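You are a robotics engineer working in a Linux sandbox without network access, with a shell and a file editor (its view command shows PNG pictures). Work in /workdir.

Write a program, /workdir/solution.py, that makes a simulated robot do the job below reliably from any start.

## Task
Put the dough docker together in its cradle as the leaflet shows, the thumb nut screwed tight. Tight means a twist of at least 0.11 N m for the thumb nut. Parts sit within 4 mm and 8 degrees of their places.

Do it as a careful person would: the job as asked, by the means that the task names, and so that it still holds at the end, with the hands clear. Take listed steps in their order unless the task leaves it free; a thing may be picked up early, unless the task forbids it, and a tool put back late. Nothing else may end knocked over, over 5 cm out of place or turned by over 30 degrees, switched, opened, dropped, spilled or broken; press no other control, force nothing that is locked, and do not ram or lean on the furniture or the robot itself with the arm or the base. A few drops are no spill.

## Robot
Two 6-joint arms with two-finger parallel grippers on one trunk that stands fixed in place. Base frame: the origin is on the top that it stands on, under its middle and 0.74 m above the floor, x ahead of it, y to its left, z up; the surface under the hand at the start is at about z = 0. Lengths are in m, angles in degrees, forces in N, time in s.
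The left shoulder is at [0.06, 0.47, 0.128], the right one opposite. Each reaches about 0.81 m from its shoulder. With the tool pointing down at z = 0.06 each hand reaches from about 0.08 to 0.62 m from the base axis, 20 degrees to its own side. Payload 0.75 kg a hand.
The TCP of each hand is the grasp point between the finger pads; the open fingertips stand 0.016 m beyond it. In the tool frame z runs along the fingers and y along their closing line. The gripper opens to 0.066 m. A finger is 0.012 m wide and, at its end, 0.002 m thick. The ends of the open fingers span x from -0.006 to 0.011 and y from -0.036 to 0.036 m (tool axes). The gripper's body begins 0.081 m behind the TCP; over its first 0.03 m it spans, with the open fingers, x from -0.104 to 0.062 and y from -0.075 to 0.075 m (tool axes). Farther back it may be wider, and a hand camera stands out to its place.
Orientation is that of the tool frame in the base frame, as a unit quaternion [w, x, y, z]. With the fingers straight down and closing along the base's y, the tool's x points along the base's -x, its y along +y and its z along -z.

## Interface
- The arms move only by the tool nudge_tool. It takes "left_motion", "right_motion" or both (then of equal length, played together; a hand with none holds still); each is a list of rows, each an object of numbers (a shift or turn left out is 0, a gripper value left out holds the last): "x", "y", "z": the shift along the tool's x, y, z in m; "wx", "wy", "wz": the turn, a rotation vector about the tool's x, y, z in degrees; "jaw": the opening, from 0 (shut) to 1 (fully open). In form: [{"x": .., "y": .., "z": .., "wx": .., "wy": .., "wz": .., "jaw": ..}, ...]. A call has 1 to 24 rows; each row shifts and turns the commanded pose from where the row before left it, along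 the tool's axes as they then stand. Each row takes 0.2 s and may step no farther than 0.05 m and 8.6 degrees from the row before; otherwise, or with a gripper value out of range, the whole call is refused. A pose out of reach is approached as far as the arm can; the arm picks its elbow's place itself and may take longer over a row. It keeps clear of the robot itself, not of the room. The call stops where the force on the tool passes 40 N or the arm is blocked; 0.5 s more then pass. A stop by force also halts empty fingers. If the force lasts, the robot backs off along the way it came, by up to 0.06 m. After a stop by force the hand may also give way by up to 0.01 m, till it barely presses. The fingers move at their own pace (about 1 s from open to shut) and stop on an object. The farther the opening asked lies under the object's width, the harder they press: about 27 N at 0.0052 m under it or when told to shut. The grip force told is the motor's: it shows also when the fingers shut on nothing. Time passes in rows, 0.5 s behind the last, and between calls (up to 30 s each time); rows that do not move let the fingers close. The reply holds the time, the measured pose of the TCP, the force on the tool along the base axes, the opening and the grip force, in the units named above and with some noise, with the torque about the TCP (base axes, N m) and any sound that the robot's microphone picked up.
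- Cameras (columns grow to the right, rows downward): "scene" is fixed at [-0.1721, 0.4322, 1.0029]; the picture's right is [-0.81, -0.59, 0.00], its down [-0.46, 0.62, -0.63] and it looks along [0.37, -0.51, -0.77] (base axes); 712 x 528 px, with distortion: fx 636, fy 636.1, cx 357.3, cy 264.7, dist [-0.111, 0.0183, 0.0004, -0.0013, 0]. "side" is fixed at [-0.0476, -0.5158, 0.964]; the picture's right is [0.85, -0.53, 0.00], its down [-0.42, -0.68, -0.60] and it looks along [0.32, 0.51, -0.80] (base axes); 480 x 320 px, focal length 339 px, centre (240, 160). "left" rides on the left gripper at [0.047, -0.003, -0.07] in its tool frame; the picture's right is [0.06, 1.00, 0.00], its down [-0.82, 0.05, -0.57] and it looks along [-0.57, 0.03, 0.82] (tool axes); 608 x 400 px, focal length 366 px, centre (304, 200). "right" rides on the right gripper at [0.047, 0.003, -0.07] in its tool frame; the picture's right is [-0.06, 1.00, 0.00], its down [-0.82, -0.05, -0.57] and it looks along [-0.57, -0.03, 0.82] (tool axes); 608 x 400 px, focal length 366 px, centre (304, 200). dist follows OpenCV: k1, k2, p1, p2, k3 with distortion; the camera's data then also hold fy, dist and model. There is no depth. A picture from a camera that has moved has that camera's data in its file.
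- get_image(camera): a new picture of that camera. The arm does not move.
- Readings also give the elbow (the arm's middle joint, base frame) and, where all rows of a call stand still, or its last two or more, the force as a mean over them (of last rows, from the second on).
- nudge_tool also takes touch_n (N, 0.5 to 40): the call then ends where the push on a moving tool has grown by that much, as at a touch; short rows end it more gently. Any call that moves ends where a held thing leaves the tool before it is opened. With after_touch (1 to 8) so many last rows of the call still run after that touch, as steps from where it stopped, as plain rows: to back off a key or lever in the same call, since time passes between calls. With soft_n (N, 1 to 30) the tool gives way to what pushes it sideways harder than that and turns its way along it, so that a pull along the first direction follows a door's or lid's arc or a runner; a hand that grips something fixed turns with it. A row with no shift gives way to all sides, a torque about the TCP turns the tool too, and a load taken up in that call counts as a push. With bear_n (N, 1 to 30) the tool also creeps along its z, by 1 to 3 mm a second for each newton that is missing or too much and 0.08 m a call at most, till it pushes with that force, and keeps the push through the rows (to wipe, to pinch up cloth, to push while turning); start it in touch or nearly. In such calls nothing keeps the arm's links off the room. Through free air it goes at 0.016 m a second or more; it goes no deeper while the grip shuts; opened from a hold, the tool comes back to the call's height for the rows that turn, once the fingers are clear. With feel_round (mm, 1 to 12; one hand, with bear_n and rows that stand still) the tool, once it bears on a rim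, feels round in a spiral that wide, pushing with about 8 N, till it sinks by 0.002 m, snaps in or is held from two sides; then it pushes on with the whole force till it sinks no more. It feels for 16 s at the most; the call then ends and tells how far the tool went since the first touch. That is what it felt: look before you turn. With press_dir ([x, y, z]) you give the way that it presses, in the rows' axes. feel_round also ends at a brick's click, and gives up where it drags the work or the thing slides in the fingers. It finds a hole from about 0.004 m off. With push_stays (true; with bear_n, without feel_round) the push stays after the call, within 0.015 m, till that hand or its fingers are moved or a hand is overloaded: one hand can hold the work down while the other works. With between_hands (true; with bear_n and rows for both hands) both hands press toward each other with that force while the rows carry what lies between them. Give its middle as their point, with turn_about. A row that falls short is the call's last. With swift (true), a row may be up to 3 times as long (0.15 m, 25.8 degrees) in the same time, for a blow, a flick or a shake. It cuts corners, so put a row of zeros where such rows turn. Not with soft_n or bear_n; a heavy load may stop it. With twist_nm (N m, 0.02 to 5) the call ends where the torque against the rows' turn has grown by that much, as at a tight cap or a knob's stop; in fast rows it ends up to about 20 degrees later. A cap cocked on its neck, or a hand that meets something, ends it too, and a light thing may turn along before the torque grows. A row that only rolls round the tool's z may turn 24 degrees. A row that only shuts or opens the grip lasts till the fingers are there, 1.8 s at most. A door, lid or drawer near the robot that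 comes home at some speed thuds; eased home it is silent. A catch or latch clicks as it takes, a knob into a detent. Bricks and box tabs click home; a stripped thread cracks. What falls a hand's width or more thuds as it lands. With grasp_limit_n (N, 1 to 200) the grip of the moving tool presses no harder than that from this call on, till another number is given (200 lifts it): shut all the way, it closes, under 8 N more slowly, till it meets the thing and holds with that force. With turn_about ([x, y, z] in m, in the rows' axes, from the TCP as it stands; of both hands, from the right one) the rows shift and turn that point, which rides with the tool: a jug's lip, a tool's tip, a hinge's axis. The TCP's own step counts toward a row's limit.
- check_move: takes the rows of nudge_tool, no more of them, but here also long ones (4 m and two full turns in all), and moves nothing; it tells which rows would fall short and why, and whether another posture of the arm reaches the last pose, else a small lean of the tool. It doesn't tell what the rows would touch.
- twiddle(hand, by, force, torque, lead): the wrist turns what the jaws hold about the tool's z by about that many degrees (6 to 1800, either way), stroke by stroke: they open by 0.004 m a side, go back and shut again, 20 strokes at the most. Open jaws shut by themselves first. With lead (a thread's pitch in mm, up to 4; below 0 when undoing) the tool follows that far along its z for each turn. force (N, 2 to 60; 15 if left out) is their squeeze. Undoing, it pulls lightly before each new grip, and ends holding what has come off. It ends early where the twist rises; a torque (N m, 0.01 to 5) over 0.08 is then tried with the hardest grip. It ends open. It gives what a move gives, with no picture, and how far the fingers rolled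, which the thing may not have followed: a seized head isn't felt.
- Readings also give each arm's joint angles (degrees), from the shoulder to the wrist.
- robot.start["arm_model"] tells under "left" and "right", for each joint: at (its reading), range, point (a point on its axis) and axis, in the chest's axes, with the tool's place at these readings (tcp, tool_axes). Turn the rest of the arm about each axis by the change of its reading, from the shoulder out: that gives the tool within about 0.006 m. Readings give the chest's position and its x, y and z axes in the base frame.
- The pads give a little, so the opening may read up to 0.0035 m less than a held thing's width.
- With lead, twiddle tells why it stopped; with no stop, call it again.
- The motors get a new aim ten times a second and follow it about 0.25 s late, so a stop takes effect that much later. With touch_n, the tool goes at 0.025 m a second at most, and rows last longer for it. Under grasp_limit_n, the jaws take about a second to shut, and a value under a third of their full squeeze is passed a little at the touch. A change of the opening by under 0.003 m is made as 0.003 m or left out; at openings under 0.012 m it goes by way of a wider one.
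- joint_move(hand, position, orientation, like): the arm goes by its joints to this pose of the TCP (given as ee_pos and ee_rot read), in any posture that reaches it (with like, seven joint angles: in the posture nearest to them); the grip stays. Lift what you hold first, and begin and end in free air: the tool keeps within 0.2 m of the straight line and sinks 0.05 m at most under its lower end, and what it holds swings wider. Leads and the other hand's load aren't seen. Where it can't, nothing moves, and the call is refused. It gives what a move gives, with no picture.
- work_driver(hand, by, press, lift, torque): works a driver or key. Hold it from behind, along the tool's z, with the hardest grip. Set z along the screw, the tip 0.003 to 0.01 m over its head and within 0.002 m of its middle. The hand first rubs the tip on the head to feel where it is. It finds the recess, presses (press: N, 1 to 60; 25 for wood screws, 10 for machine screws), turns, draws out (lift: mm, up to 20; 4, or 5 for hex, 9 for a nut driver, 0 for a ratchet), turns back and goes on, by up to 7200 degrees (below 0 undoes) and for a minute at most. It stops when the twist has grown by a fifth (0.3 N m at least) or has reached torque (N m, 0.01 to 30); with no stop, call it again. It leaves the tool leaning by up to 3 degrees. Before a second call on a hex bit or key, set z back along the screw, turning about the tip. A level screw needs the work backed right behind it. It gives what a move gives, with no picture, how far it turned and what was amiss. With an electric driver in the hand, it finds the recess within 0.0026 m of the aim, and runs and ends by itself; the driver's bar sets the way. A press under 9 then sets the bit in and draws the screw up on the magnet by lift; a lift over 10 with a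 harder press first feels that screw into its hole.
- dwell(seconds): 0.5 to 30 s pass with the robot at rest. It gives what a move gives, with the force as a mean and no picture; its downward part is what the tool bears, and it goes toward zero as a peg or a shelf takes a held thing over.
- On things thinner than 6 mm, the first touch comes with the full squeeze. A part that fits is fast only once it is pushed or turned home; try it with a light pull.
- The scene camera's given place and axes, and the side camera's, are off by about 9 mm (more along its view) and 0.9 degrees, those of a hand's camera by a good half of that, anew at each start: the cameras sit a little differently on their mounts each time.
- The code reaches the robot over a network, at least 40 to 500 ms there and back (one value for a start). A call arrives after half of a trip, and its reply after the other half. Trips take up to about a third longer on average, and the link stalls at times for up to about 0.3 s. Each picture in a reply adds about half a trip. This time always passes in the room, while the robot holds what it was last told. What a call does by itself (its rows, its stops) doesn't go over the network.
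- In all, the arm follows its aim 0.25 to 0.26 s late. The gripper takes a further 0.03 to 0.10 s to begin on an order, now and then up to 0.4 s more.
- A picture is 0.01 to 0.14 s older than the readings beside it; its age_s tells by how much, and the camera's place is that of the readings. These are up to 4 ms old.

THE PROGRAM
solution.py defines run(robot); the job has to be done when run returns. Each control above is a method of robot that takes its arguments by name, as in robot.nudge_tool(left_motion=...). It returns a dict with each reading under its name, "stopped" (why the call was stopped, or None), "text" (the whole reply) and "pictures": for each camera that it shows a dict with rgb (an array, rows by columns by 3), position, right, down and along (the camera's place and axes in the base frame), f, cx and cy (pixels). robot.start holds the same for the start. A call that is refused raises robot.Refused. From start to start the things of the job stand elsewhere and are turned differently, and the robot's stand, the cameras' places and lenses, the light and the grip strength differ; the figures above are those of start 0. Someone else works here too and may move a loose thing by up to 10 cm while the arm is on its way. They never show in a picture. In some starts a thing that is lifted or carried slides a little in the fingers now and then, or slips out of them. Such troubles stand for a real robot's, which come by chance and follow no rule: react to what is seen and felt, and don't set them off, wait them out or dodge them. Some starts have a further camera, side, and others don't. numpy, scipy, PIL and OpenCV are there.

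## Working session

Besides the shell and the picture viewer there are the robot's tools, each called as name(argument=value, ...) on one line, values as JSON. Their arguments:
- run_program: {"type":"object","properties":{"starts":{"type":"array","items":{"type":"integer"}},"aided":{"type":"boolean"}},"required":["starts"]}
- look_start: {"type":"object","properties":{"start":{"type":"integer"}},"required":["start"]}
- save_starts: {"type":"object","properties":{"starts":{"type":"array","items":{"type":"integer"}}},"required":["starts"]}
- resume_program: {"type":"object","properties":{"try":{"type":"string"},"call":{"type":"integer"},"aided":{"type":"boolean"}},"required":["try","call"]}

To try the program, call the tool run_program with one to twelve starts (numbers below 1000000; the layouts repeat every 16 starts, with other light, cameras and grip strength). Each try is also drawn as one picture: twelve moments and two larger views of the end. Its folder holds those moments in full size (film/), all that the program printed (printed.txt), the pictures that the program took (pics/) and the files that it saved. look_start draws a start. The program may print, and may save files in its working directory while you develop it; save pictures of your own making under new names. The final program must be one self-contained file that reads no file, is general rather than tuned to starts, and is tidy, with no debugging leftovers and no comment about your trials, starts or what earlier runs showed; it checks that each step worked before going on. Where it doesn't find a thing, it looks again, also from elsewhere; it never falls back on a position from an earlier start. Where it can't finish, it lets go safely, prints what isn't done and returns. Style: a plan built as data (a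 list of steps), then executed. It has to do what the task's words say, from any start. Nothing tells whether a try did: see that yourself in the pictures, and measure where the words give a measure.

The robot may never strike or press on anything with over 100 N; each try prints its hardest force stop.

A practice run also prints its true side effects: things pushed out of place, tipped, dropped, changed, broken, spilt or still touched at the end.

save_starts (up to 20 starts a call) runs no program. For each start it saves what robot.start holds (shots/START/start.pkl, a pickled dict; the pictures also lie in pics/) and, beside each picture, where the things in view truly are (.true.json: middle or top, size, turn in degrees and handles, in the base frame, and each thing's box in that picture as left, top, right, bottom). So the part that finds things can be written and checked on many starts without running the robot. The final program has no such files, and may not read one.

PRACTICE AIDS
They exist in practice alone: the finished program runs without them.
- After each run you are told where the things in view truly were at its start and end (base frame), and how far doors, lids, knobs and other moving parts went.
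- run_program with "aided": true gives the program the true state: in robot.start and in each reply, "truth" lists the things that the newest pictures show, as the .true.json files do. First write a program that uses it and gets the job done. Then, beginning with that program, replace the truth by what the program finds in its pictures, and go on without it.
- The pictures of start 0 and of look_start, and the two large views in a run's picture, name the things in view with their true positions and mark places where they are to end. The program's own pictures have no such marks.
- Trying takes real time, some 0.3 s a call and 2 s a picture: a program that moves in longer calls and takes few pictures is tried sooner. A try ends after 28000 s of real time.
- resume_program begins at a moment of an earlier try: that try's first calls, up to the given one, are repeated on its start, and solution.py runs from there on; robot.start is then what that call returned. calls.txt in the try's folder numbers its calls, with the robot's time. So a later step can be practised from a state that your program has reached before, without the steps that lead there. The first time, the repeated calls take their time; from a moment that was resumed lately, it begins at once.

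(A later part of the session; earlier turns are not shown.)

```bash
cd /workdir && wc -l src/*.py && cat src/a_head.py src/b_vision.py
```

```text
  155 src/a_head.py
  334 src/b_vision.py
  237 src/c_arm.py
  286 src/d_scene.py
  225 src/e_plan.py
  376 src/f_job.py
   41 src/g_run.py
 1654 total
"""Assemble the dough docker: thread the parts on its axle in the leaflet's order, then screw the nut tight.

The arms calibrate themselves on the loose parts, look closely before every grasp, and
measure the held part and the axle's tip in the same pictures before every threading.
"""
import contextlib
import copy
import heapq
import itertools
from dataclasses import dataclass, field

import cv2
import numpy as np
from scipy import ndimage
from scipy.spatial.transform import Rotation

# Parts, as (radius, half height): their bodies, and their edges as they show in pictures.
SHAPES = {'bush': (0.012, 0.005), 'spacer': (0.010, 0.005), 'wheel': (0.028, 0.005), 'nut': (0.014, 0.0085)}
RIMS = {'bush': (0.0121, 0.005), 'spacer': (0.0102, 0.005), 'nut': (0.0133, 0.0081)}
HUB, MOUTH, BORE = 0.018, 0.0054, 0.0042
STACK = ['bush'] + ['wheel', 'spacer'] * 5 + ['wheel', 'bush']

# The work: heights over the table, and places along the frame from the axle toward the handle.
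BOARD_TOP, COLLAR_TOP, HANDLE_HEIGHT, TIP_HEIGHT = 0.014, 0.033, 0.096, 0.176
BOARD_MIDDLE, LEAFLET_FOOT = 0.069, 0.270
BOARD_HALF = np.array([0.145, 0.280])
AXLE_RADIUS, THREAD_LENGTH = 0.004, 0.012
NUT_STARTED, NUT_HOME = 0.180, 0.173
TIGHT = 0.11

# The robot.
SHOULDER = np.array([0.06, 0.47, 0.128])
UPPER_ARM, ELBOW_BEND, FOREARM, HAND = 0.30585, np.arctan2(0.05955, 0.3), 0.3, 0.1998
CAMERA_PLACE = np.array([0.0473, -0.0029, -0.0707])
CAMERA_AXES = np.array([[0.0597, 0.9982, 0], [-0.8164, 0.0487, -0.5755], [-0.5744, 0.0344, 0.8179]]).T
JOINT_LOW = np.radians([-150, -98, 24, -100, 12, -165])
JOINT_HIGH = np.radians([150, 66, 172, 100, 122, 165])
FRICTION = np.radians([0.31, 0.68, 0.5, 0.12, 0.15, 0.3])
ROLL_FRICTION, WOUND_BACK, STROKE = 0.05, np.radians(-148), 288
OPENING, FINGERTIP, PAD_X = 0.066, 0.016, 0.0036
# Points whose hull covers a finger in its camera's pictures, from the middle of the shut grip.
FINGER = np.array([[9, 0, 16], [-1.4, 0, 16], [7.6, 3, 16], [-23.4, 5.4, -44], [18, 11, -24], [11, 50, -43]]) / 1000
# How far the readings may be off: the joints' zeros, the shoulder's place, the camera's turn.
ERROR_SPREAD = np.r_[np.radians([1, 0.5, 0.5, 2.5, 2, 2]), 0.005, 0.004, 0.003, np.radians([0.35] * 3)]

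# Distances at which the hand stops to look, lifts to, and waits over the tip.
STANDOFF, NEAR, LIFT, HOVER = 0.045, 0.018, 0.03, 0.004
# Where the right hand first looks from (x, y, yaw, lean); the left one mirrors it.
SURVEY = [(0.3, -0.08, 50, 15), (0.3, -0.15, -20, 0), (0.22, -0.05, -60, 0), (0.15, -0.12, 25, -10),
          (0.2, -0.3, 50, -10), (0.3, -0.25, 70, -10), (0.4, -0.25, 115, 0)]
SURVEY_HEIGHT = 0.245

X, Y, UP = np.eye(3)
FLANGE = np.column_stack([-UP, Y, X])
DOWN = np.diag([-1.0, 1.0, -1.0])
STILL = {'x': 0.0}


class Trouble(Exception):
    """A step did not work."""


# ---------------------------------------------------------------- geometry

def norm(v):
    return np.linalg.norm(v, axis=-1)


def unit(v):
    return v / np.maximum(norm(v), 1e-12)[..., None]


def rot(vector):
    return Rotation.from_rotvec(vector).as_matrix()


def rotvec(matrix):
    return Rotation.from_matrix(matrix).as_rotvec()


def turn(axis, angle):
    """Rotations about axis 0, 1 or 2, one for each angle."""
    angle = np.asarray(angle, float)
    i, j = (axis + 1) % 3, (axis + 2) % 3
    matrix = np.zeros(angle.shape + (3, 3))
    matrix[..., axis, axis] = 1
    matrix[..., i, i] = matrix[..., j, j] = np.cos(angle)
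    matrix[..., j, i], matrix[..., i, j] = np.sin(angle), -np.sin(angle)
    return matrix


def pointing(yaw, lean=0.0):
    """Tool axes with the fingers down, leaning toward the heading yaw (degrees)."""
    return turn(2, np.radians(yaw)) @ turn(1, -np.radians(lean)) @ DOWN


def upright(normal):
    """Some axes whose z is the normal."""
    first = X if abs(normal[0]) < 0.9 else Y
    first = unit(first - normal * (first @ normal))
    return np.column_stack([first, np.cross(normal, first), normal])


def swing(start, end):
    """The least rotation that takes one direction to another."""
    return rot(unit(np.cross(start, end)) * np.radians(degrees_between(start, end)))


def degrees_between(a, b):
    return np.degrees(np.arccos(np.clip((a * b).sum(-1), -1, 1)))


def spokes(count, phase=0.0):
    angle = np.arange(count) * 2 * np.pi / count + phase
    return np.column_stack([np.cos(angle), np.sin(angle), np.zeros(count)])


def links(q):
    """Elbow, wrist and TCP (from the shoulder) and the tool's axes at these joint angles."""
    waist = turn(2, q[..., 0])
    elbow = (waist @ turn(1, q[..., 1] + ELBOW_BEND))[..., 2] * UPPER_ARM
    forearm = waist @ turn(1, q[..., 1] + q[..., 2] - np.pi / 2)
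    wrist = elbow + forearm[..., 0] * FOREARM
    axes = forearm @ turn(0, q[..., 3]) @ turn(1, q[..., 4]) @ turn(0, q[..., 5]) @ FLANGE
    return elbow, wrist, wrist + axes[..., 2] * HAND, axes


def joint_angles(tcp, axes):
    """The inverse of links. Out of reach, the elbow comes out straight."""
    wrist = tcp - axes[..., 2] * HAND
    far = norm(wrist)
    waist = np.arctan2(wrist[..., 1], wrist[..., 0])
    raised = np.arccos(np.clip((UPPER_ARM ** 2 + far ** 2 - FOREARM ** 2) / (2 * UPPER_ARM * far), -1, 1))
    shoulder = np.arctan2(norm(wrist[..., :2]), wrist[..., 2]) - raised - ELBOW_BEND
    elbow = np.arccos(np.clip((far ** 2 - UPPER_ARM ** 2 - FOREARM ** 2) / (2 * UPPER_ARM * FOREARM), -1, 1))
    elbow = elbow + ELBOW_BEND
    rest = np.swapaxes(turn(2, waist) @ turn(1, shoulder + elbow - np.pi / 2), -1, -2) @ axes @ FLANGE.T
    return np.stack([waist, shoulder, elbow, np.arctan2(rest[..., 1, 0], -rest[..., 2, 0]),
                     np.arccos(np.clip(rest[..., 0, 0], -1, 1)), np.arctan2(rest[..., 0, 1], rest[..., 0, 2])], -1)


def sag(q):
    """How far gravity pulls each joint past its command."""
    elbow, wrist, tcp, _ = links(q)
    upper, fore, hand = np.array([elbow, wrist - elbow, tcp - wrist]) @ turn(2, q[0])[:, 0]
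    return np.radians([0, 2.9 * upper + 1.9 * fore + 0.5 * hand, 2.1 * fore + 1.5 * hand, 0, 2 * hand, 0])


def sweep(start, end):
    """About how far the hand's parts travel between two sets of joint angles."""
    return norm((end - start) * [0.5, 0.55, 0.45, 0.22, 0.22, 0.13])


def joint_line(start, end, step):
    return np.linspace(start, end, int(sweep(start, end) / step) + 2)[1:]
# ---------------------------------------------------------------- pictures

class View:
    """A picture and the camera that took it."""

    def __init__(self, picture):
        self.soft = cv2.GaussianBlur(np.asarray(picture['rgb'], np.float32), (0, 0), 0.7)
        self.free = np.ones(self.soft.shape[:2], bool)
        self.eye = np.array(picture['position'], float)
        self.axes = rot(rotvec(np.column_stack([picture['right'], picture['down'], picture['along']])))
        self.lens = np.array([[picture['f'], 0, picture['cx'] - 0.5],
                              [0, picture.get('fy', picture['f']), picture['cy'] - 0.5], [0, 0, 1]])
        self.distortion = np.array(picture.get('dist', np.zeros(5)), float)
        self.cast = np.zeros(2)
        self.arm = self.q = self.grip = None

    def project(self, points):
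        local = (points - self.eye) @ self.axes
        depth = np.maximum(local[..., 2], 1e-3)
        x, y = local[..., 0] / depth, local[..., 1] / depth
        if self.distortion.any():
            k1, k2, p1, p2, k3 = self.distortion
            r = np.minimum(x * x + y * y, 1.5)
            gain = 1 + r * (k1 + r * (k2 + r * k3))
            x, y = x * gain + 2 * p1 * x * y + p2 * (r + 2 * x * x), y * gain + p1 * (r + 2 * y * y) + 2 * p2 * x * y
        return np.stack([x * self.lens[0, 0], y * self.lens[1, 1]], -1) + self.lens[:2, 2]

    def rays(self, pixels):
        pixels = np.asarray(pixels, float)
        flat = cv2.undistortPoints(pixels.reshape(-1, 1, 2), self.lens, self.distortion).reshape(pixels.shape)
        return unit(np.concatenate([flat, np.ones(pixels.shape[:-1] + (1,))], -1) @ self.axes.T)

    def on_plane(self, pixels, height):
        rays = self.rays(pixels)
        return self.eye + rays * (height - self.eye[2]) / np.minimum(rays[..., 2:], -1e-3)

    def scale(self, point):
        """Pixels per metre at a point."""
        return self.lens[0, 0] / max((point - self.eye) @ self.axes[:, 2], 1e-3)

    def sees(self, pixels):
        height, width = self.free.shape
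        u, v = np.round(pixels[..., 0]).astype(int), np.round(pixels[..., 1]).astype(int)
        inside = (u > 1) & (u < width - 2) & (v > 1) & (v < height - 2)
        return inside & self.free[v.clip(0, height - 1), u.clip(0, width - 1)]

    def hide(self, points):
        """Leave out what the hull of these points covers."""
        points = points[(points - self.eye) @ self.axes[:, 2] > 0.008]
        if len(points) > 2:
            hull = cv2.convexHull(np.round(self.project(points)).astype(np.int32))
            cover = cv2.fillConvexPoly(np.zeros(self.free.shape, np.uint8), hull, 1)
            self.free = self.free & (cv2.polylines(cover, [hull], True, 1, 5) == 0)

    def sample(self, pixels):
        grid = pixels.reshape(pixels.shape[0], -1, 2).astype(np.float32)
        colours = cv2.remap(self.soft, grid, None, cv2.INTER_LINEAR, borderMode=cv2.BORDER_REPLICATE)
        return colours.reshape(pixels.shape[:-1] + (3,))

    def tones(self, colours):
        """Log ratios of red and of blue to green, less the camera's cast, and the green itself."""
        logs = np.log(colours + 6)
        return logs[..., 0] - logs[..., 1] - self.cast[0], logs[..., 2] - logs[..., 1] - self.cast[1], colours[..., 1]

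    def wood(self, colours):
        red, blue, green = self.tones(colours)
        return (red > 0.12) & (red < 0.55) & (blue < -0.15) & (blue > -0.8) & (green > 30)

    def wood_cast(self):
        """How far the board's wood is off its true tone, if enough of it shows."""
        colours = self.soft[::5, ::5]
        wood = self.wood(colours) & self.free[::5, ::5]
        if wood.mean() < 0.05:
            return None
        red, blue, _ = np.median(self.tones(colours[wood]), 1)
        return np.clip(self.cast + [red - 0.28, blue + 0.35], -0.08, 0.08)

    def masks(self, kind, colours):
        """Where colours could be those of a kind of part, from the loosest reading to the strictest."""
        red, blue, green = self.tones(colours)
        usual = np.median(self.soft[::5, ::5, 1][self.free[::5, ::5]])
        if kind == 'spacer':
            return [(blue - red > step) & (blue > 0.12) & (green > 15) for step in (0.3, 0.48)]
        if kind == 'bush':
            glare = (colours[..., 0] > 240) & (red < 0.12) & (blue < 0.0)
            yellow = [(-blue - 1.3 * red > step) & (red > -0.05) & (green > 20) for step in (0.12, 0.2, 0.3)]
            return [mask | glare for mask in yellow] + [yellow[1]]
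        if kind == 'wheel':
            cream = (red > -0.1) & (red < 0.16) & (blue > -0.32) & (blue < 0.1)
            return [cream & (green > min(step * usual, 235)) for step in (0.8, 1.15, 1.4, 1.7)]
        grey = (abs(red) < 0.18) & (abs(blue) < 0.25)
        return [grey & (green < step * usual) | (green < 0.35 * usual) for step in (0.95, 0.7, 0.45)]

    def across(self, points, tangents):
        """The pixels of outline points, and the outline's normals there."""
        pixels = self.project(points)
        return pixels, unit(self.project(points + unit(tangents) * 2e-4) - pixels)[:, ::-1] * [-1, 1]

    def edges(self, points, tangents, reach):
        """Search across each outline point for an edge: its pixel, normal, offset, contrast, visibility."""
        pixels, normals = self.across(points, tangents)
        along = normals[:, ::-1] * [1, -1]
        steps = np.arange(-np.ceil(2 * reach) - 3, np.ceil(2 * reach) + 4) * 0.5
        line = pixels[:, None] + normals[:, None] * steps[None, :, None]
        profile = sum(self.sample(line + along[:, None] * k) for k in (-1, 0, 1)) / 3
        slope = norm(profile[:, 2:] - profile[:, :-2])
        contrast = (slope / (profile[:, 1:-1].mean(2) + 30))[:, 1:-1]
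        contrast *= (slope[:, 1:-1] >= slope[:, 2:]) & (slope[:, 1:-1] >= slope[:, :-2])
        steps = steps[2:-2]
        best = (np.minimum(contrast, 0.25 + 0.1 * contrast) * np.exp(-0.5 * (steps / reach) ** 2)).argmax(1)
        rows = np.arange(len(pixels))
        before, peak, after = (slope[rows, best + k] for k in range(3))
        offsets = steps[best] + 0.25 * np.clip((before - after) / np.minimum(before - 2 * peak + after, -1e-6), -1, 1)
        seen = self.sees(pixels)
        return pixels, normals, offsets, contrast[rows, best] * seen, seen


@dataclass(eq=False)
class Part:
    """A thing's pose and how well its outline matched the pictures."""
    kind: str
    centre: np.ndarray
    axes: np.ndarray
    quality: float = 0.0
    shown: float = 0.0

    @property
    def normal(self):
        return self.axes[:, 2]

    @property
    def flat(self):
        return abs(self.normal[2]) > np.cos(np.radians(6))

    def moved(self, place, axes):
        """The same part, carried from the given frame into the base frame."""
        return Part(self.kind, place + axes @ self.centre, axes @ self.axes, self.quality, self.shown)

    def seen_from(self, place, axes):
        return self.moved(-place @ axes, axes.T)

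    def facing(self, way):
        """The same pose, with the normal on the side of a direction."""
        return Part(self.kind, self.centre, self.axes @ DOWN, self.quality, self.shown) if self.normal @ way < 0 else self


def ring(radius, height, count, phase=0.0):
    out = spokes(count, phase)
    return out * radius + UP * height, np.cross(UP, out)


def stretch(start, end, count):
    start, end = np.array(start), np.array(end)
    return np.linspace(start, end, count), np.tile(end - start, (count, 1))


def flanks(radius, low, high, count, eye):
    """The two silhouette lines of an upright cylinder."""
    angles = np.arctan2(eye[1], eye[0]) + np.arccos(min(radius / norm(eye[:2]), 1)) * np.array([1, -1])
    return [stretch(*[[radius * np.cos(a), radius * np.sin(a), z] for z in (low, high)], count) for a in angles]


def outline(kind, eye, detail=False):
    """Points, tangents and weights of the edges that show from the eye, in the thing's own axes."""
    pieces = []

    def add(*edges, weight=1.0, keep=slice(None)):
        pieces.extend((points[keep], ways[keep], np.full(len(points[keep]), weight)) for points, ways in edges)

    def facing(edge):
        return (unit(eye - edge[0]) * unit(edge[0] * [1, 1, 0])).sum(1)

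    side = np.sign(eye[2])
    if kind == 'fingers':
        for y in (-1, 1):
            add(stretch([0.0071, y * 0.0331, 0.0159], [0.0001, y * 0.0330, 0.0156], 8),
                stretch([-0.0021, y * 0.0332, 0.0135], [-0.0160, y * 0.0371, -0.0245], 16))
    elif kind == 'board':
        for out, along in ((X, Y), (-X, Y), (Y, X), (-Y, X)):
            middle, half = out[:2] * (BOARD_HALF - 0.0013), along[:2] * (BOARD_HALF - 0.01)
            depth = -BOARD_TOP * ((eye[:2] - middle) @ out[:2] > 0)
            add(stretch([*(middle - half), depth], [*(middle + half), depth], 24))
    elif kind == 'tip':
        shoulder, foot = ring(AXLE_RADIUS, -0.0012, 24), ring(AXLE_RADIUS, -THREAD_LENGTH, 24)
        add(ring(0.0029, 0, 16), *flanks(AXLE_RADIUS, -0.011, -0.002, 8, eye))
        add(shoulder, keep=facing(shoulder) < 0.05)
        add(foot, weight=0.5, keep=facing(foot) > 0.1)
    elif kind == 'wheel':
        out = spokes(12)
        across, sight = unit(np.cross(out, eye - out * 0.027)), unit(eye - out * 0.027)
        add(*[(out * (0.0195 + 0.0075 * share) + way * (0.0036 - 0.0019 * share), out * 0.0075 - way * 0.0019)
              for way in (across, -across) for share in (0.35, 0.85)])
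        aslant = (out * sight).sum(1, keepdims=True)
        add((out * 0.027 + unit(out - sight * aslant) * 0.001 + unit(out * aslant - sight) * aslant * 0.0007, across))
        add(ring(HUB - 0.0002, side * 0.0048, 12, np.pi / 12), weight=0.5)
    else:
        radius, half = SHAPES[kind]
        rim, level = RIMS[kind]
        foot = ring(rim, -side * level, 36)
        add(ring(rim, side * level, 36))
        add(foot, weight=1.0 if kind == 'nut' else 0.5, keep=facing(foot) > 0.2)
        if norm(eye[:2]) > 0.4 * abs(eye[2]):
            add(*flanks(radius, -0.6 * half, 0.6 * half, 4, eye))
    if detail and kind in STACK and abs(eye[2]) > 0.3 * norm(eye):
        add(ring(MOUTH, side * 0.005, 24))
    return [np.concatenate(column) for column in zip(*pieces)]


def fit(views, guess, spread=(1, 1, 0.008), steady=0.04, reaches=(4, 3, 2, 1.5, 1, 1)):
    """Draw a pose onto the edges in the views; spread (m) and steady (rad) tie it to the guess."""
    centre, axes = guess.centre, guess.axes
    for reach in reaches:
        rows = [np.diag([100.0, 100, 100, 2, 2, 2]), np.eye(3, 6) / np.array(spread)[:, None],
                np.hstack([np.zeros((2, 3)), axes[:, :2].T]) / steady]
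        targets = [np.zeros(6), (guess.centre - centre) / spread, np.cross(axes[:, 2], guess.normal) @ axes[:, :2] / steady]
        matched = shown = total = 0.0
        for view in views:
            scale = view.scale(centre)
            points, tangents, weights = outline(guess.kind, (view.eye - centre) @ axes, reach <= 2 and scale > 1500)
            points = points @ axes.T
            span = reach * np.clip(scale / 2500, 1, 2)
            pixels, normals, offsets, contrast, seen = view.edges(centre + points, tangents @ axes.T, span)
            shifts = view.project(centre + points[:, None] + np.eye(3) * 1e-4) - pixels[:, None]
            slopes = (shifts * normals[:, None]).sum(2) * 1e4
            trust = weights * np.sqrt(np.clip(contrast / 0.1, 0, 1) / (1 + (2 * offsets / span) ** 2))
            rows.append(np.hstack([slopes, np.cross(points, slopes)]) * trust[:, None])
            targets.append(offsets * trust)
            matched += weights @ (np.clip(contrast / 0.06, 0, 1) * np.exp(-0.5 * (offsets / (0.8 * span)) ** 2))
            shown, total = shown + weights @ seen, total + weights.sum()
        step = np.linalg.lstsq(np.vstack(rows), np.concatenate(targets), rcond=None)[0]
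        centre, axes = centre + step[:3], rot(step[3:]) @ axes
    return Part(guess.kind, centre, axes, matched / max(shown, 0.6 * total), shown / total)


def scan(views, guesses, shifts, count):
    """The few shifted guesses, well apart, under whose outlines the pictures have most contrast."""
    scores = np.zeros((len(guesses), len(shifts)))
    for guess, score in zip(guesses, scores):
        for view in views:
            points, tangents, weights = outline(guess.kind, (view.eye - guess.centre) @ guess.axes, True)
            points = guess.centre + points @ guess.axes.T
            across = view.across(points, tangents @ guess.axes.T)[1] * 1.5
            pixels = view.project(points + shifts[:, None])
            inner, outer = view.sample(pixels - across), view.sample(pixels + across)
            contrast = norm(outer - inner) / ((outer + inner).mean(2) / 2 + 30)
            score += (np.sqrt(np.minimum(contrast, 0.6)) * view.sees(pixels)) @ weights / weights.sum()
    for _ in range(count):
        which, best = np.unravel_index(scores.argmax(), scores.shape)
        scores[which, norm(shifts - shifts[best]) < 0.0025] = 0
        yield Part(guesses[which].kind, guesses[which].centre + shifts[best], guesses[which].axes)


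def lattice(*ranges):
    """All combinations of some rows of values."""
    return np.stack(np.meshgrid(*ranges, indexing='ij'), -1).reshape(-1, len(ranges))


def colours_at(view, part, points):
    pixels = view.project(part.centre + points @ part.axes.T)
    return view.sample(pixels)[view.sees(pixels)]


def has_its_colour(view, part):
    """Whether the face and the wall that show are coloured like a part of this kind."""
    radius, half = SHAPES[part.kind]
    sight, out = unit((view.eye - part.centre) @ part.axes), spokes(24)
    face = colours_at(view, part, out * 0.0078 + UP * np.sign(sight[2]) * half)
    wall = colours_at(view, part, out[out @ unit(sight * [1, 1, 0]) > 0.2] * min(radius, HUB))
    main = face if abs(sight[2]) > 0.4 else wall
    telling = view.masks(part.kind, np.vstack([face, wall]))[{'spacer': 0, 'wheel': 1}.get(part.kind, -1)]
    return len(main) > 5 and view.masks(part.kind, main)[0].mean() > 0.6 and telling.mean() > 0.08


def top_of(view, part):
    """Which way a nut's closed top faces, the longer the surer: its other face has a dark hole."""
    sight = unit(view.eye - part.centre) @ part.normal
    middle, around = (colours_at(view, part, np.vstack([ring(radius, np.sign(sight) * SHAPES['nut'][1], 12)[0] for radius in radii]))
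                      for radii in ((0.001, 0.002, 0.003), (0.007, 0.008, 0.009)))
    if min(len(middle), len(around)) < 30:
        return np.zeros(3)
    plain = np.clip((np.median(middle) + 1) / (np.median(around) + 1) - 0.8, -0.2, 0.2)
    return part.normal * plain * sight ** 3 * view.scale(part.centre)


def blobs(view, kind):
    """Pixels at the middles of patches that have a part's colour and size."""
    radius, found = SHAPES[kind][0], []
    for mask in view.masks(kind, view.soft)[::-1]:
        labels, _ = ndimage.label(mask & view.free)
        for index, box in enumerate(ndimage.find_objects(labels), 1):
            patch = labels[box] == index
            if patch.sum() < 15:
                continue
            corner = np.array([box[1].start, box[0].start])
            hull = cv2.convexHull(np.argwhere(patch)[:, ::-1] + corner)
            moments = cv2.moments(hull)
            if moments['m00'] < 8:
                continue
            pixel = np.array([moments['m10'], moments['m01']]) / moments['m00']
            middle, rays = view.rays(pixel), view.rays(hull[:, 0])
            place = view.on_plane(pixel, 0.018)
            rim = (rays / (rays @ middle)[:, None]) @ upright(middle)[:, :2] * norm(place - view.eye) / radius
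            wide, narrow = cv2.minEnclosingCircle(rim.astype(np.float32))[1], min(cv2.minAreaRect(rim.astype(np.float32))[1])
            if not (0.65 < wide < 1.45 and narrow > 0.55):
                continue
            if kind == 'wheel':
                depth = ndimage.distance_transform_edt(np.pad(ndimage.binary_fill_holes(patch), 1))
                pixel = np.argwhere(depth > 0.85 * depth.max()).mean(0)[::-1] - 1 + corner
            if all(norm(pixel - other) > 0.25 * radius * view.scale(place) for other in found):
                found.append(pixel)
    return found


def locate(views, kind, pixel, floor, leans):
    """The pose of a part that shows at a pixel of the first view: lying flat, or else at one of the leans."""
    radius, half = SHAPES[kind]
    shifts = lattice(*[np.linspace(-0.005, 0.005, 11)] * 2, [0])

    def guesses(lean, headings):
        height, face = floor + radius * np.sin(lean) + half * np.cos(lean), half * (kind == 'wheel')
        centre = views[0].on_plane(pixel, height + face) - UP * face
        return [Part(kind, centre, upright(UP * np.cos(lean) + heading * np.sin(lean)) @ turn(2, np.radians(spin)))
                for heading in headings for spin in (range(0, 30, 5) if kind == 'wheel' else [0])]

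    def best_of(starts, count, steady):
        return max((fit(views, start, steady=steady) for start in scan(views, starts, shifts, count)), key=lambda part: part.quality)

    best = best_of(guesses(0.0, [X]), 3, 0.04)
    if leans and best.quality < 0.8:
        leaning = best_of([guess for lean in leans for guess in guesses(np.radians(lean), spokes(12))], 10, 0.3)
        leaning = fit(views, leaning, steady=1.0)
        if leaning.quality > max(best.quality + 0.06, 0.7):
            return leaning
    return best
```

```bash
cd /workdir && cat src/c_arm.py src/d_scene.py
```

```text
# ---------------------------------------------------------------- the arms

class Arm:
    """One arm: its readings, what is known of their errors, and its moves."""

    def __init__(self, robot, side):
        self.robot, self.side = robot, side
        self.mirror = np.array([1, 1 if side == 'left' else -1, 1])
        self.shoulder = SHOULDER * self.mirror
        self.camera_place = CAMERA_PLACE * self.mirror
        self.camera_axes = rot(rotvec(CAMERA_AXES * self.mirror[:, None] * self.mirror[[1, 0, 2]]))
        self.error, self.camera_shift, self.cast = np.zeros(12), np.zeros(3), np.zeros(2)
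        self.bias, self.reading_offsets = np.zeros(6), [np.zeros(3)]
        self.home = self.solve(np.array([0.27, 0.47, 0.27]) * self.mirror, pointing(0))
        self.aim = self.held = self.view = None
        self.note(robot.start)

    def note(self, reply):
        w, x, y, z = reply[f'{self.side}_ee_rot']
        self.read_place = np.array(reply[f'{self.side}_ee_pos'])
        self.q = joint_angles(self.read_place - np.median(self.reading_offsets, 0) - self.shoulder,
                              Rotation.from_quat([x, y, z, w]).as_matrix())
        self.joints, self.width = list(reply[f'{self.side}_joint angles']), reply[f'{self.side}_grip_width']
        self.force = np.array(reply[f'{self.side}_wrist_force'])
        self.torque = np.array(reply[f'{self.side}_wrist_torque'])

    def pose(self, q=None):
        """Where the TCP truly is, and the tool's axes."""
        _, _, tcp, axes = links((self.q if q is None else q) + self.error[:6])
        return tcp + self.shoulder + self.error[6:9], axes

    def solve(self, tcp, axes):
        return joint_angles(tcp - self.shoulder - self.error[6:9], axes) - self.error[:6]

    @staticmethod
    def allows(q):
        return ((q > JOINT_LOW) & (q < JOINT_HIGH)).all(-1)

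    def stretch_to(self, tcp, axes):
        """Joint angles for a pose; the tool leans outward as far as it must to get there."""
        for _ in range(40):
            q = self.solve(tcp, axes)
            if q[2] > JOINT_LOW[2] + 0.1 and q[4] < JOINT_HIGH[4] - 0.02:
                break
            axes = rot(0.025 * unit(np.cross(axes[:, 2], tcp - self.shoulder))) @ axes
        return q

    def heading(self, point):
        return np.degrees(np.arctan2(point[1] - self.shoulder[1], point[0] - self.shoulder[0]))

    # Moves

    def take_aim(self):
        """Command the pose that the arm has, since the last command is not known at the start or after a stop."""
        tcp, axes = links(self.q - sag(self.q))[2:]
        x, y, z, w = Rotation.from_matrix(axes).as_quat().tolist()
        try:
            self.note(self.robot.joint_move(hand=self.side, position=(tcp + self.shoulder).tolist(),
                                            orientation=[w, x, y, z], like=self.joints))
            self.aim = tcp, axes
        except self.robot.Refused:
            self.aim = links(self.q)[2:]

    def accept(self, reply):
        self.note(reply)
        if reply['stopped']:
            self.aim = None
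            raise Trouble(f"the {self.side} arm stopped: {reply['stopped']}")

    def play(self, rows, **options):
        for first in range(0, len(rows), 24):
            self.accept(self.robot.nudge_tool(**{f'{self.side}_motion': rows[first:first + 24]}, **options))

    def row(self, shift, twist):
        """A row (m, degrees), rounded as the robot takes it, so that the commanded pose stays known."""
        shift, twist = np.round(shift, 4), np.round(twist, 2)
        self.aim = self.aim[0] + self.aim[1] @ shift, self.aim[1] @ rot(np.radians(twist))
        steps = zip(('x', 'y', 'z', 'wx', 'wy', 'wz'), np.r_[shift, twist].tolist())
        return {name: step for name, step in steps if step} or STILL

    def rows_to(self, q):
        tcp, axes = links(q)[2:]

        def remainder():
            return (tcp - self.aim[0]) @ self.aim[1], np.degrees(rotvec(self.aim[1].T @ axes))

        count = int(max(norm(np.array(remainder())) / [0.049, 8.5])) + 1
        return [self.row(*np.divide(remainder(), left)) for left in range(count, 0, -1)]

    def follow(self, path, learn=False):
        """Drive through joint angles, making up for the joints' sag and, while they move, their friction."""
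        if self.aim is None:
            self.take_aim()
        rows, last = [], self.q
        for q in path:
            way = np.clip((q - last) / np.radians(0.1), -1, 1)
            way, last = way * (abs(way) > 0.6), q
            rows += self.rows_to(q - sag(q) - self.bias + FRICTION * way)
        self.play(rows + [STILL] + self.rows_to(last - sag(last) - self.bias))
        if learn:
            self.bias = np.clip(self.bias + 0.4 * (self.q - last) * (way != 0), -0.012, 0.012)
        if norm(self.pose()[0] - self.pose(last)[0]) > 0.015:
            self.aim = None
            raise Trouble(f'the {self.side} arm is held up')

    def travel(self, corners):
        """Go from corner to corner in joint space, pausing at each so as not to cut it."""
        path = []
        for start, end in zip([self.q, *corners], corners):
            path += [*joint_line(start, end, 0.028), end]
        self.follow(path)

    def line(self, tcp, axes, step=0.012, learn=False):
        """Move straight; gives how far off the TCP has come to rest."""
        start, start_axes = self.pose()
        twist = rotvec(start_axes.T @ axes)
        count = int(max(norm(tcp - start) / step, norm(twist) / 0.1)) + 1
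        shares = np.arange(1, count + 1)[:, None] / count
        self.follow(self.solve(start + shares * (tcp - start), start_axes @ rot(shares * twist)), learn)
        return self.pose()[0] - tcp

    def settle(self, tcp, axes, across=0.001, along=0.0015, tries=12):
        """Repeat a small move in free air until the TCP rests close enough."""
        for _ in range(tries):
            miss = (self.pose()[0] - tcp) @ axes
            if norm(miss[:2]) < across and abs(miss[2]) < along:
                return
            self.line(tcp, axes, learn=True)
            across, along = across * 1.05, along * 1.05

    def roll(self, angle, step, **options):
        """Turn the tool about its own axis, in degrees; gives whether a rising twist ended the turn."""
        if self.aim is None:
            self.take_aim()
        count = int(np.ceil(abs(angle) / step))
        try:
            self.play([self.row(np.zeros(3), UP * angle / count) for _ in range(count)], **options)
        except Trouble as stop:
            if 'torque grew' not in str(stop):
                raise
        return self.aim is None

    def twist(self):
        """The torque against a turn to the right, as the mean of some readings."""
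        torques = []
        for _ in range(4):
            self.play([STILL])
            torques.append(-self.torque @ self.pose()[1][:, 2])
        return np.mean(torques)

    def jaws(self, width):
        if not width or abs(width - self.width) > 0.002:
            self.play([{'jaw': float(min(width / OPENING, 1))}])

    def holds(self, width):
        """Whether the shut fingers are as far apart as a thing is wide."""
        return -0.0045 < self.width - width < 0.002

    def release(self, opening):
        """Open the fingers; gives where the part was."""
        part, self.held = self.held.moved(*self.pose()), None
        self.jaws(opening)
        return part

    # The hand camera

    def mount(self):
        """The camera's true place and axes in the tool frame."""
        twist, pivot = rot(self.error[9:]), np.array([PAD_X, 0, FINGERTIP])
        return pivot + twist @ (self.camera_place + self.camera_shift - pivot), twist @ self.camera_axes

    def camera(self, q):
        (tcp, axes), (place, lens) = self.pose(q), self.mount()
        return tcp + axes @ place, axes @ lens

    def look(self):
        view = View(self.robot.get_image(camera=self.side)['pictures'][self.side])
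        axes = view.axes @ self.camera_axes.T
        tcp = view.eye - axes @ self.camera_place
        self.reading_offsets.append(self.read_place - tcp)
        view.arm, view.q, view.grip = self, joint_angles(tcp - self.shoulder, axes), self.width
        self.view = self.register(view)
        return view

    def register(self, view):
        """Bring a view up to date with the calibration, and leave the fingers out of it."""
        view.eye, view.axes = self.mount()
        view.free, view.cast = np.ones_like(view.free), self.cast
        for side in (-1, 1):
            view.hide((FINGER + Y * view.grip / 2) * [1, side, 1])
        view.eye, view.axes = self.camera(view.q)
        return view

    def clear_of_held(self, view):
        """The view without what the held part covers."""
        view = copy.copy(self.register(view))
        if self.held:
            held = self.held.moved(*self.pose(view.q))
            view.hide(Solid(held.centre, held.axes, np.add(SHAPES[held.kind], 0.002)).corners())
        return view

    def in_tool_frame(self, view):
        view = copy.copy(view)
        view.eye, view.axes = self.mount()
        return view

    def calibrate_camera(self, views):
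        """Find the camera's place from the open fingers, which alone stay dark in all views, and its cast."""
        still = self.in_tool_frame(views[0])
        shade = np.percentile([view.soft.max(2) for view in views], 80, axis=0).clip(35, 100)
        still.soft, still.free = np.dstack([shade.astype(np.float32)] * 3), np.ones_like(still.free)
        shifts = lattice(*[np.linspace(-0.013, 0.013, 5)] * 2, np.linspace(-0.03, 0.03, 9)) @ still.axes.T
        guesses = [Part('fingers', shift, np.eye(3)) for shift in shifts]
        fingers = max((fit([still], guess, (1, 1, 1), 0.003, (10, 6, 4, 2, 1, 1)) for guess in guesses),
                      key=lambda part: part.quality)
        if fingers.quality < 0.75:
            raise Trouble(f'the {self.side} camera does not show the fingers')
        pivot = np.array([PAD_X, 0, FINGERTIP])
        self.camera_shift = self.camera_shift - (fingers.centre + fingers.axes @ pivot - pivot)
        casts = [cast for cast in (self.register(view).wood_cast() for view in views) if cast is not None]
        self.cast = np.median(casts, 0) if casts else self.cast

    def measure_held(self, view):
        """Find the held part in the fingers, where it may have slid or turned."""
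        views, held = [self.in_tool_frame(view)], self.held
        spread = (1, 0.0005, 0.002)
        found = fit(views, held, spread)
        if found.quality < 0.75:
            guesses = [Part(held.kind, held.centre, turn(1, np.radians(tilt)) @ held.axes @ turn(2, np.radians(spin)))
                       for tilt in (0, 12, -12, 25, -25, 40, -40) for spin in (range(0, 30, 6) if held.kind == 'wheel' else [0])]
            shifts = lattice(np.arange(-0.01, 0.0101, 0.001), [0], np.arange(-0.008, 0.0081, 0.002))
            slid = max((fit(views, start, spread, 0.2) for start in scan(views, guesses, shifts, 12)), key=lambda part: part.quality)
            found = slid if slid.quality > found.quality + 0.08 else found
        if found.quality < 0.55:
            held.quality = 0.0
            raise Trouble(f'the {held.kind} does not show in the fingers')
        self.held = found
# ---------------------------------------------------------------- the scene

@dataclass(eq=False)
class Solid:
    """A box (three half sizes) or a cylinder (radius and half height)."""
    centre: np.ndarray
    axes: np.ndarray
    half: tuple

    def gap(self, points):
        local = abs((points - self.centre) @ self.axes)
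        if len(self.half) == 2:
            local = np.stack([norm(local[..., :2]), local[..., 2]], -1)
        beyond = local - self.half
        return norm(np.maximum(beyond, 0)) + np.minimum(beyond.max(-1), 0)

    def corners(self):
        if len(self.half) == 2:
            local = np.vstack([ring(self.half[0], end * self.half[1], 12)[0] for end in (-1, 1)])
        else:
            local = lattice(*[(-1, 1)] * 3) * self.half
        return self.centre + local @ self.axes.T


def rod(start, end, radius):
    return Solid((start + end) / 2, upright(unit(end - start)), (radius, norm(end - start) / 2))


@dataclass(eq=False)
class Mark:
    """A thing at rest and the sightings of it: arm, joint angles and its place in the camera's frame."""
    part: Part
    sightings: list = field(default_factory=list)
    clearest: float = 0.0
    top: np.ndarray = field(default_factory=lambda: 1e-3 * UP)
    doubts: int = 0
    anchor: np.ndarray = None

    def add(self, view, part):
        self.sightings.append((view.arm, view.q, (part.centre - view.eye) @ view.axes))
        clarity = view.scale(part.centre) * (part.quality * part.shown) ** 3
        if clarity > self.clearest:
            axes = swing(part.normal, UP * np.sign(part.normal[2])) @ part.axes if part.flat else part.axes
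            self.clearest, self.part = clarity, Part(part.kind, self.part.centre, axes, part.quality, part.shown)
        if part.kind == 'nut':
            self.top = self.top + top_of(view, part)
        self.part, self.doubts = self.part.facing(self.top), 0


class Scene:
    """The work, the loose parts and, from the sightings of both, the arms' calibration."""

    def __init__(self, arms):
        self.arms = arms
        self.marks, self.loose, self.stack = [], [], []
        self.board = self.foot = self.tip = None

    # Geometry

    def floor(self, points, margin=0.005):
        if self.board is None:
            return np.full(np.shape(points)[:-1], BOARD_TOP)
        local = (points - self.board.centre) @ self.board.axes
        return BOARD_TOP * (abs(local[..., :2]) < BOARD_HALF + margin).all(-1)

    def on_axle(self, height):
        return self.foot + (self.tip - self.foot) * height / TIP_HEIGHT

    @property
    def stack_top(self):
        return COLLAR_TOP + sum(2 * SHAPES[kind][1] for kind in self.stack)

    def frame(self):
        """The docker as it stands, with its cradle."""
        axes, heights = self.board.axes, COLLAR_TOP + np.cumsum([0] + [2 * SHAPES[kind][1] for kind in self.stack])

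        def at(along, height):
            return self.foot + axes @ [along, 0, height]

        return [Solid(at(0.0225, 0.024), axes, (0.041, 0.019, 0.010)), Solid(at(0.148, 0.06), axes, (0.015, 0.0215, 0.047)),
                rod(at(0.047, 0.02), at(0.047, 0.1), 0.005), rod(at(0.047, HANDLE_HEIGHT), at(0.08, HANDLE_HEIGHT), 0.005),
                rod(at(0.08, HANDLE_HEIGHT), at(0.2, HANDLE_HEIGHT), 0.014), rod(self.on_axle(0.02), self.tip, AXLE_RADIUS)
                ] + [rod(self.on_axle(low), self.on_axle(high), SHAPES[kind][0])
                     for kind, low, high in zip(self.stack, heights, heights[1:])]

    def obstacles(self, ignore=None):
        """All that stands over the table and the board."""
        foot, lean = self.foot + self.board.axes[:, 0] * LEAFLET_FOOT, self.board.axes @ turn(1, np.radians(30))
        return self.frame() + [Solid(foot + lean @ [0.05, 0, 0.15], lean, (0.05, 0.45, 0.2)), rod(0 * UP, 0.5 * UP, 0.05)] + [
            Solid(mark.part.centre, mark.part.axes, SHAPES[mark.part.kind]) for mark in self.loose if mark is not ignore]

    def ground(self):
        return [Solid(self.board.centre - UP * BOARD_TOP, self.board.axes, (*(BOARD_HALF + 0.001), BOARD_TOP)),
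                Solid(-UP, np.eye(3), (2, 2, 1))]

    def rest(self, kind, place):
        """The floor under a part about here, and the leans that it may have apart from lying flat."""
        floor, reach = float(self.floor(place)), SHAPES[kind][0] + 0.015
        if self.board is None:
            return floor, ()
        at_edge = self.floor(place, reach) != self.floor(place, -reach / 2)
        propped = at_edge or any(0.008 < solid.gap(place) < reach for solid in self.obstacles())
        return floor, ((15, 30) if kind == 'wheel' else (25, 50, 90)) if propped else () if kind == 'wheel' else (90,)

    def settled(self, part):
        """Where a part comes to rest that is let go just over the floor: on a face, or on its side."""
        on_side = abs(part.normal[2]) < 0.4
        normal = unit(part.normal * ([1, 1, 0] if on_side else UP))
        height = self.floor(part.centre) + SHAPES[part.kind][0 if on_side else 1]
        return Part(part.kind, np.r_[part.centre[:2], height], swing(part.normal, normal) @ part.axes)

    def may_hold_parts(self, point):
        reachable = any(norm(point - arm.shoulder) < 0.72 for arm in self.arms) and norm(point[:2]) > 0.07 and point[0] > -0.05
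        return reachable and (self.foot is None or (point - self.foot) @ self.board.axes[:, 0] < LEAFLET_FOOT)

    # Calibration

    def expected(self, mark):
        """What is known of a mark's place apart from its sightings: a point and its spread."""
        part, spread = mark.part, np.array([1.0, 1.0, 0.0005])
        if part.flat and self.board is not None:
            height = self.floor(part.centre) + SHAPES[part.kind][1]
        else:
            height, spread[2] = 0.017, 0.008
        if mark.anchor is None:
            return np.r_[part.centre[:2], height], spread
        return np.r_[mark.anchor[:2], height], np.minimum(spread, [0.001, 0.001, 1])

    def adjust(self, rounds=2):
        """Find the arms' errors and the marks' places that agree best with all sightings."""
        owner = np.repeat(np.arange(len(self.marks)), [len(mark.sightings) for mark in self.marks])
        if not len(owner):
            return
        seers, q, local = map(np.array, zip(*[sighting for mark in self.marks for sighting in mark.sightings]))
        expected, spread = map(np.array, zip(*map(self.expected, self.marks)))
        whiten = np.array([upright(unit(ray)).T / (np.array([[0.002], [0.002], [0.03]]) * norm(ray) + 0.0002) for ray in local])
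        trust, faith = np.ones(len(owner)), np.ones(len(self.marks))

        def misfit(errors):
            eyes, axes = np.zeros((len(q), 3)), np.zeros((len(q), 3, 3))
            for arm, error in zip(self.arms, errors.reshape(len(self.arms), -1)):
                arm.error = error * ERROR_SPREAD
                eyes[seers == arm], axes[seers == arm] = arm.camera(q[seers == arm])
            points = (eyes + (axes @ local[..., None])[..., 0])[..., None]
            roots, firm = whiten @ axes.swapaxes(1, 2) * trust[:, None, None], faith[:, None] / spread
            weights = roots.swapaxes(1, 2) @ roots
            left, right = np.eye(3) * firm[:, None] ** 2, (expected * firm ** 2)[..., None]
            np.add.at(left, owner, weights)
            np.add.at(right, owner, weights @ points)
            places = np.linalg.solve(left, right)
            return (roots @ (places[owner] - points))[..., 0], (places[..., 0] - expected) * firm, places[..., 0]

        def residuals(errors):
            return np.concatenate([*(block.ravel() for block in misfit(errors)[:2]), errors])

        errors = np.concatenate([arm.error / ERROR_SPREAD for arm in self.arms])
        for _ in range(rounds):
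            for _ in range(3):
                sighted, known, _ = misfit(errors)
                trust, faith = [1 / np.hypot(1, norm(off) / weight / 2.5) for off, weight in ((sighted, trust), (known, faith))]
            base = residuals(errors)
            slopes = np.column_stack([residuals(errors + step) - base for step in np.eye(len(errors)) * 1e-3]) * 1e3
            errors = errors - np.linalg.lstsq(slopes, base, rcond=None)[0]
        for mark, place in zip(self.marks, misfit(errors)[2]):
            mark.part.centre = place

    def sketch(self, views):
        """Calibrate afresh on the parts, matching each view to the others by their common shift."""
        self.marks, self.board, self.foot = [], None, None
        for view in views:
            found = [part for part in self.detect(view.arm.register(view)) if part.quality > 0.75]
            pairs = [(part, mark, mark.part.centre - part.centre) for part in found for mark in self.marks
                     if mark.part.kind == part.kind and norm(mark.part.centre - part.centre) < 0.06]
            offsets = np.array([np.zeros(3)] + [pair[2] for pair in pairs])[:, :2]
            support = np.exp(-(norm(offsets[:, None] - offsets[1:]) / 0.015) ** 2).sum(1) - (norm(offsets) / 0.04) ** 2
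            for part in found:
                near = [mark for seen, mark, offset in pairs if seen is part and norm(offset[:2] - offsets[support.argmax()]) < 0.018]
                self.enter(view, part, near[0] if near else None)
            self.adjust(3)
        self.marks = []

    def chart(self, views):
        """Find the board and all loose parts anew."""
        self.find_board(views)
        self.loose = []
        for view in views:
            self.observe(view)
        self.adjust(4)
        self.find_board(views)
        for mark in self.loose:
            mark.anchor = mark.part.centre

    def enter(self, view, part, mark=None):
        if mark is None:
            mark = Mark(copy.copy(part))
            self.marks.append(mark)
        mark.add(view, part)
        return mark

    # Finding things

    def detect(self, view, known=()):
        """The parts in a view: those that are expected there, and what else has their colour and outline."""
        found = []

        def consider(part):
            if part.quality > 0.65 and part.shown > 0.7 and has_its_colour(view, part) and self.may_hold_parts(part.centre):
                found.append(part)

        for part in known:
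            consider(fit([view], part, (1, 1, 0.003)))
        for kind in SHAPES:
            for pixel in blobs(view, kind):
                place = view.on_plane(pixel, 0.018)
                taken = any(part.quality > 0.75 and norm(view.project(part.centre) - pixel) < SHAPES[part.kind][0] * view.scale(place)
                            for part in found)
                if self.may_hold_parts(place) and not taken:
                    consider(locate([view], kind, pixel, *self.rest(kind, place)))
        found.sort(key=lambda part: -part.quality)
        return [part for i, part in enumerate(found) if not any(overlap(part, other) for other in found[:i])]

    def observe(self, view):
        """Take in the parts that a view shows, and forget those that it should show but does not."""
        view = view.arm.clear_of_held(view)
        for solid in self.frame():
            view.hide(solid.corners())
        shown = {mark: view.sees(view.project(Solid(mark.part.centre, mark.part.axes, SHAPES[mark.part.kind]).corners())).mean()
                 for mark in self.loose}
        seen = {}
        for part in self.detect(view, [mark.part for mark in self.loose if shown[mark] > 0.5]):
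            sight = unit(part.centre - view.eye)
            same = [mark for mark in self.loose if mark.part.kind == part.kind and overlap(mark.part, part)
                    and norm(np.cross(mark.part.centre - part.centre, sight)) < 0.004]
            mark = self.enter(view, part, same[0] if same else None)
            seen[mark] = part
        for mark in set(shown) - set(seen):
            sight = view.eye - mark.part.centre
            mark.doubts += shown[mark] > 0.95 and norm(sight) < 0.3 and abs(unit(sight) @ mark.part.normal) > 0.6
            mark.doubts += 2 * any(overlap(mark.part, part) for part in seen.values() if part.quality > 0.8)
        self.loose = [mark for mark in dict.fromkeys([*self.loose, *seen]) if mark.doubts < 2]
        return seen

    def find_board(self, views):
        """Find the board by the views' vote on where wood lies, then by its edges. The frame stands across it."""
        views = [view.arm.register(view) for view in views]
        places = lattice(np.arange(0, 0.75, 0.003), np.arange(-0.6, 0.6, 0.003), [BOARD_TOP]).reshape(250, -1, 3)
        votes = 0
        for view in views:
            pixels = view.project(places)
            votes = votes + view.sees(pixels) * np.where(view.wood(view.sample(pixels)), 1, -1)
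        labels, count = ndimage.label(ndimage.binary_opening(votes > 0, iterations=2))
        if not count:
            raise Trouble('no board was seen')
        middle, sides, angle = cv2.minAreaRect(places[labels == np.bincount(labels[labels > 0]).argmax()][:, :2].astype(np.float32))
        axes = turn(2, np.radians(angle + 90 * (sides[0] > sides[1])))
        axes = axes @ turn(2, np.pi * (axes[:2, 0] @ middle < 0))
        board = fit(views, Part('board', np.r_[middle, BOARD_TOP], axes), (1, 1, 1e-4), 1e-4, (12, 8, 5, 3, 2, 2))
        if board.quality < 0.6 * min(board.shown, 0.6):
            raise Trouble("the board's edges were not found")
        self.board = board
        self.foot = (board.centre - board.axes[:, 0] * BOARD_MIDDLE) * [1, 1, 0]
        self.tip = self.foot + UP * TIP_HEIGHT

    def find_tip(self, views):
        """Measure the axle's tip, which moves as the frame rocks in its cradle."""
        guess = Part('tip', self.foot + UP * TIP_HEIGHT, upright(unit(self.tip - self.foot)))
        shifts = lattice(*[np.arange(-0.012, 0.0121, 0.0006)] * 2, (-0.002, 0, 0.002))
        starts = scan(views, [guess], shifts, 6)
        tip = max((fit(views, start, (1, 1, 0.001), 0.01, (2, 1.5, 1, 1)) for start in starts), key=lambda part: part.quality)
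        if tip.quality < 0.66 or tip.shown < 0.55 or abs(tip.centre[2] - TIP_HEIGHT) > 0.004:
            raise Trouble("the axle's tip was not found")
        self.tip = tip.centre
        return tip

    def on_stack(self, view, kind, height, place=None):
        """The part of a kind that a view shows on the axle at about this height, or None."""
        guesses = [Part(kind, self.on_axle(height) if place is None else place, self.board.axes @ turn(2, np.radians(spin)))
                   for spin in (range(0, 30, 5) if kind == 'wheel' else [0])]
        shifts = lattice(*[np.arange(-1, 1.01, 0.1) * (0.003 + 0.05 * height)] * 2, [0])
        parts = [fit([view], start, (1, 1, 0.004)) for start in scan([view], guesses, shifts, 4)]
        parts = [part for part in parts if part.quality > 0.5 and abs(part.centre[2] - height) < 0.006 and has_its_colour(view, part)]
        return max(parts, key=lambda part: part.quality, default=None)


def overlap(one, other):
    return norm(one.centre - other.centre) < 0.5 * (SHAPES[one.kind][0] + SHAPES[other.kind][0])
```

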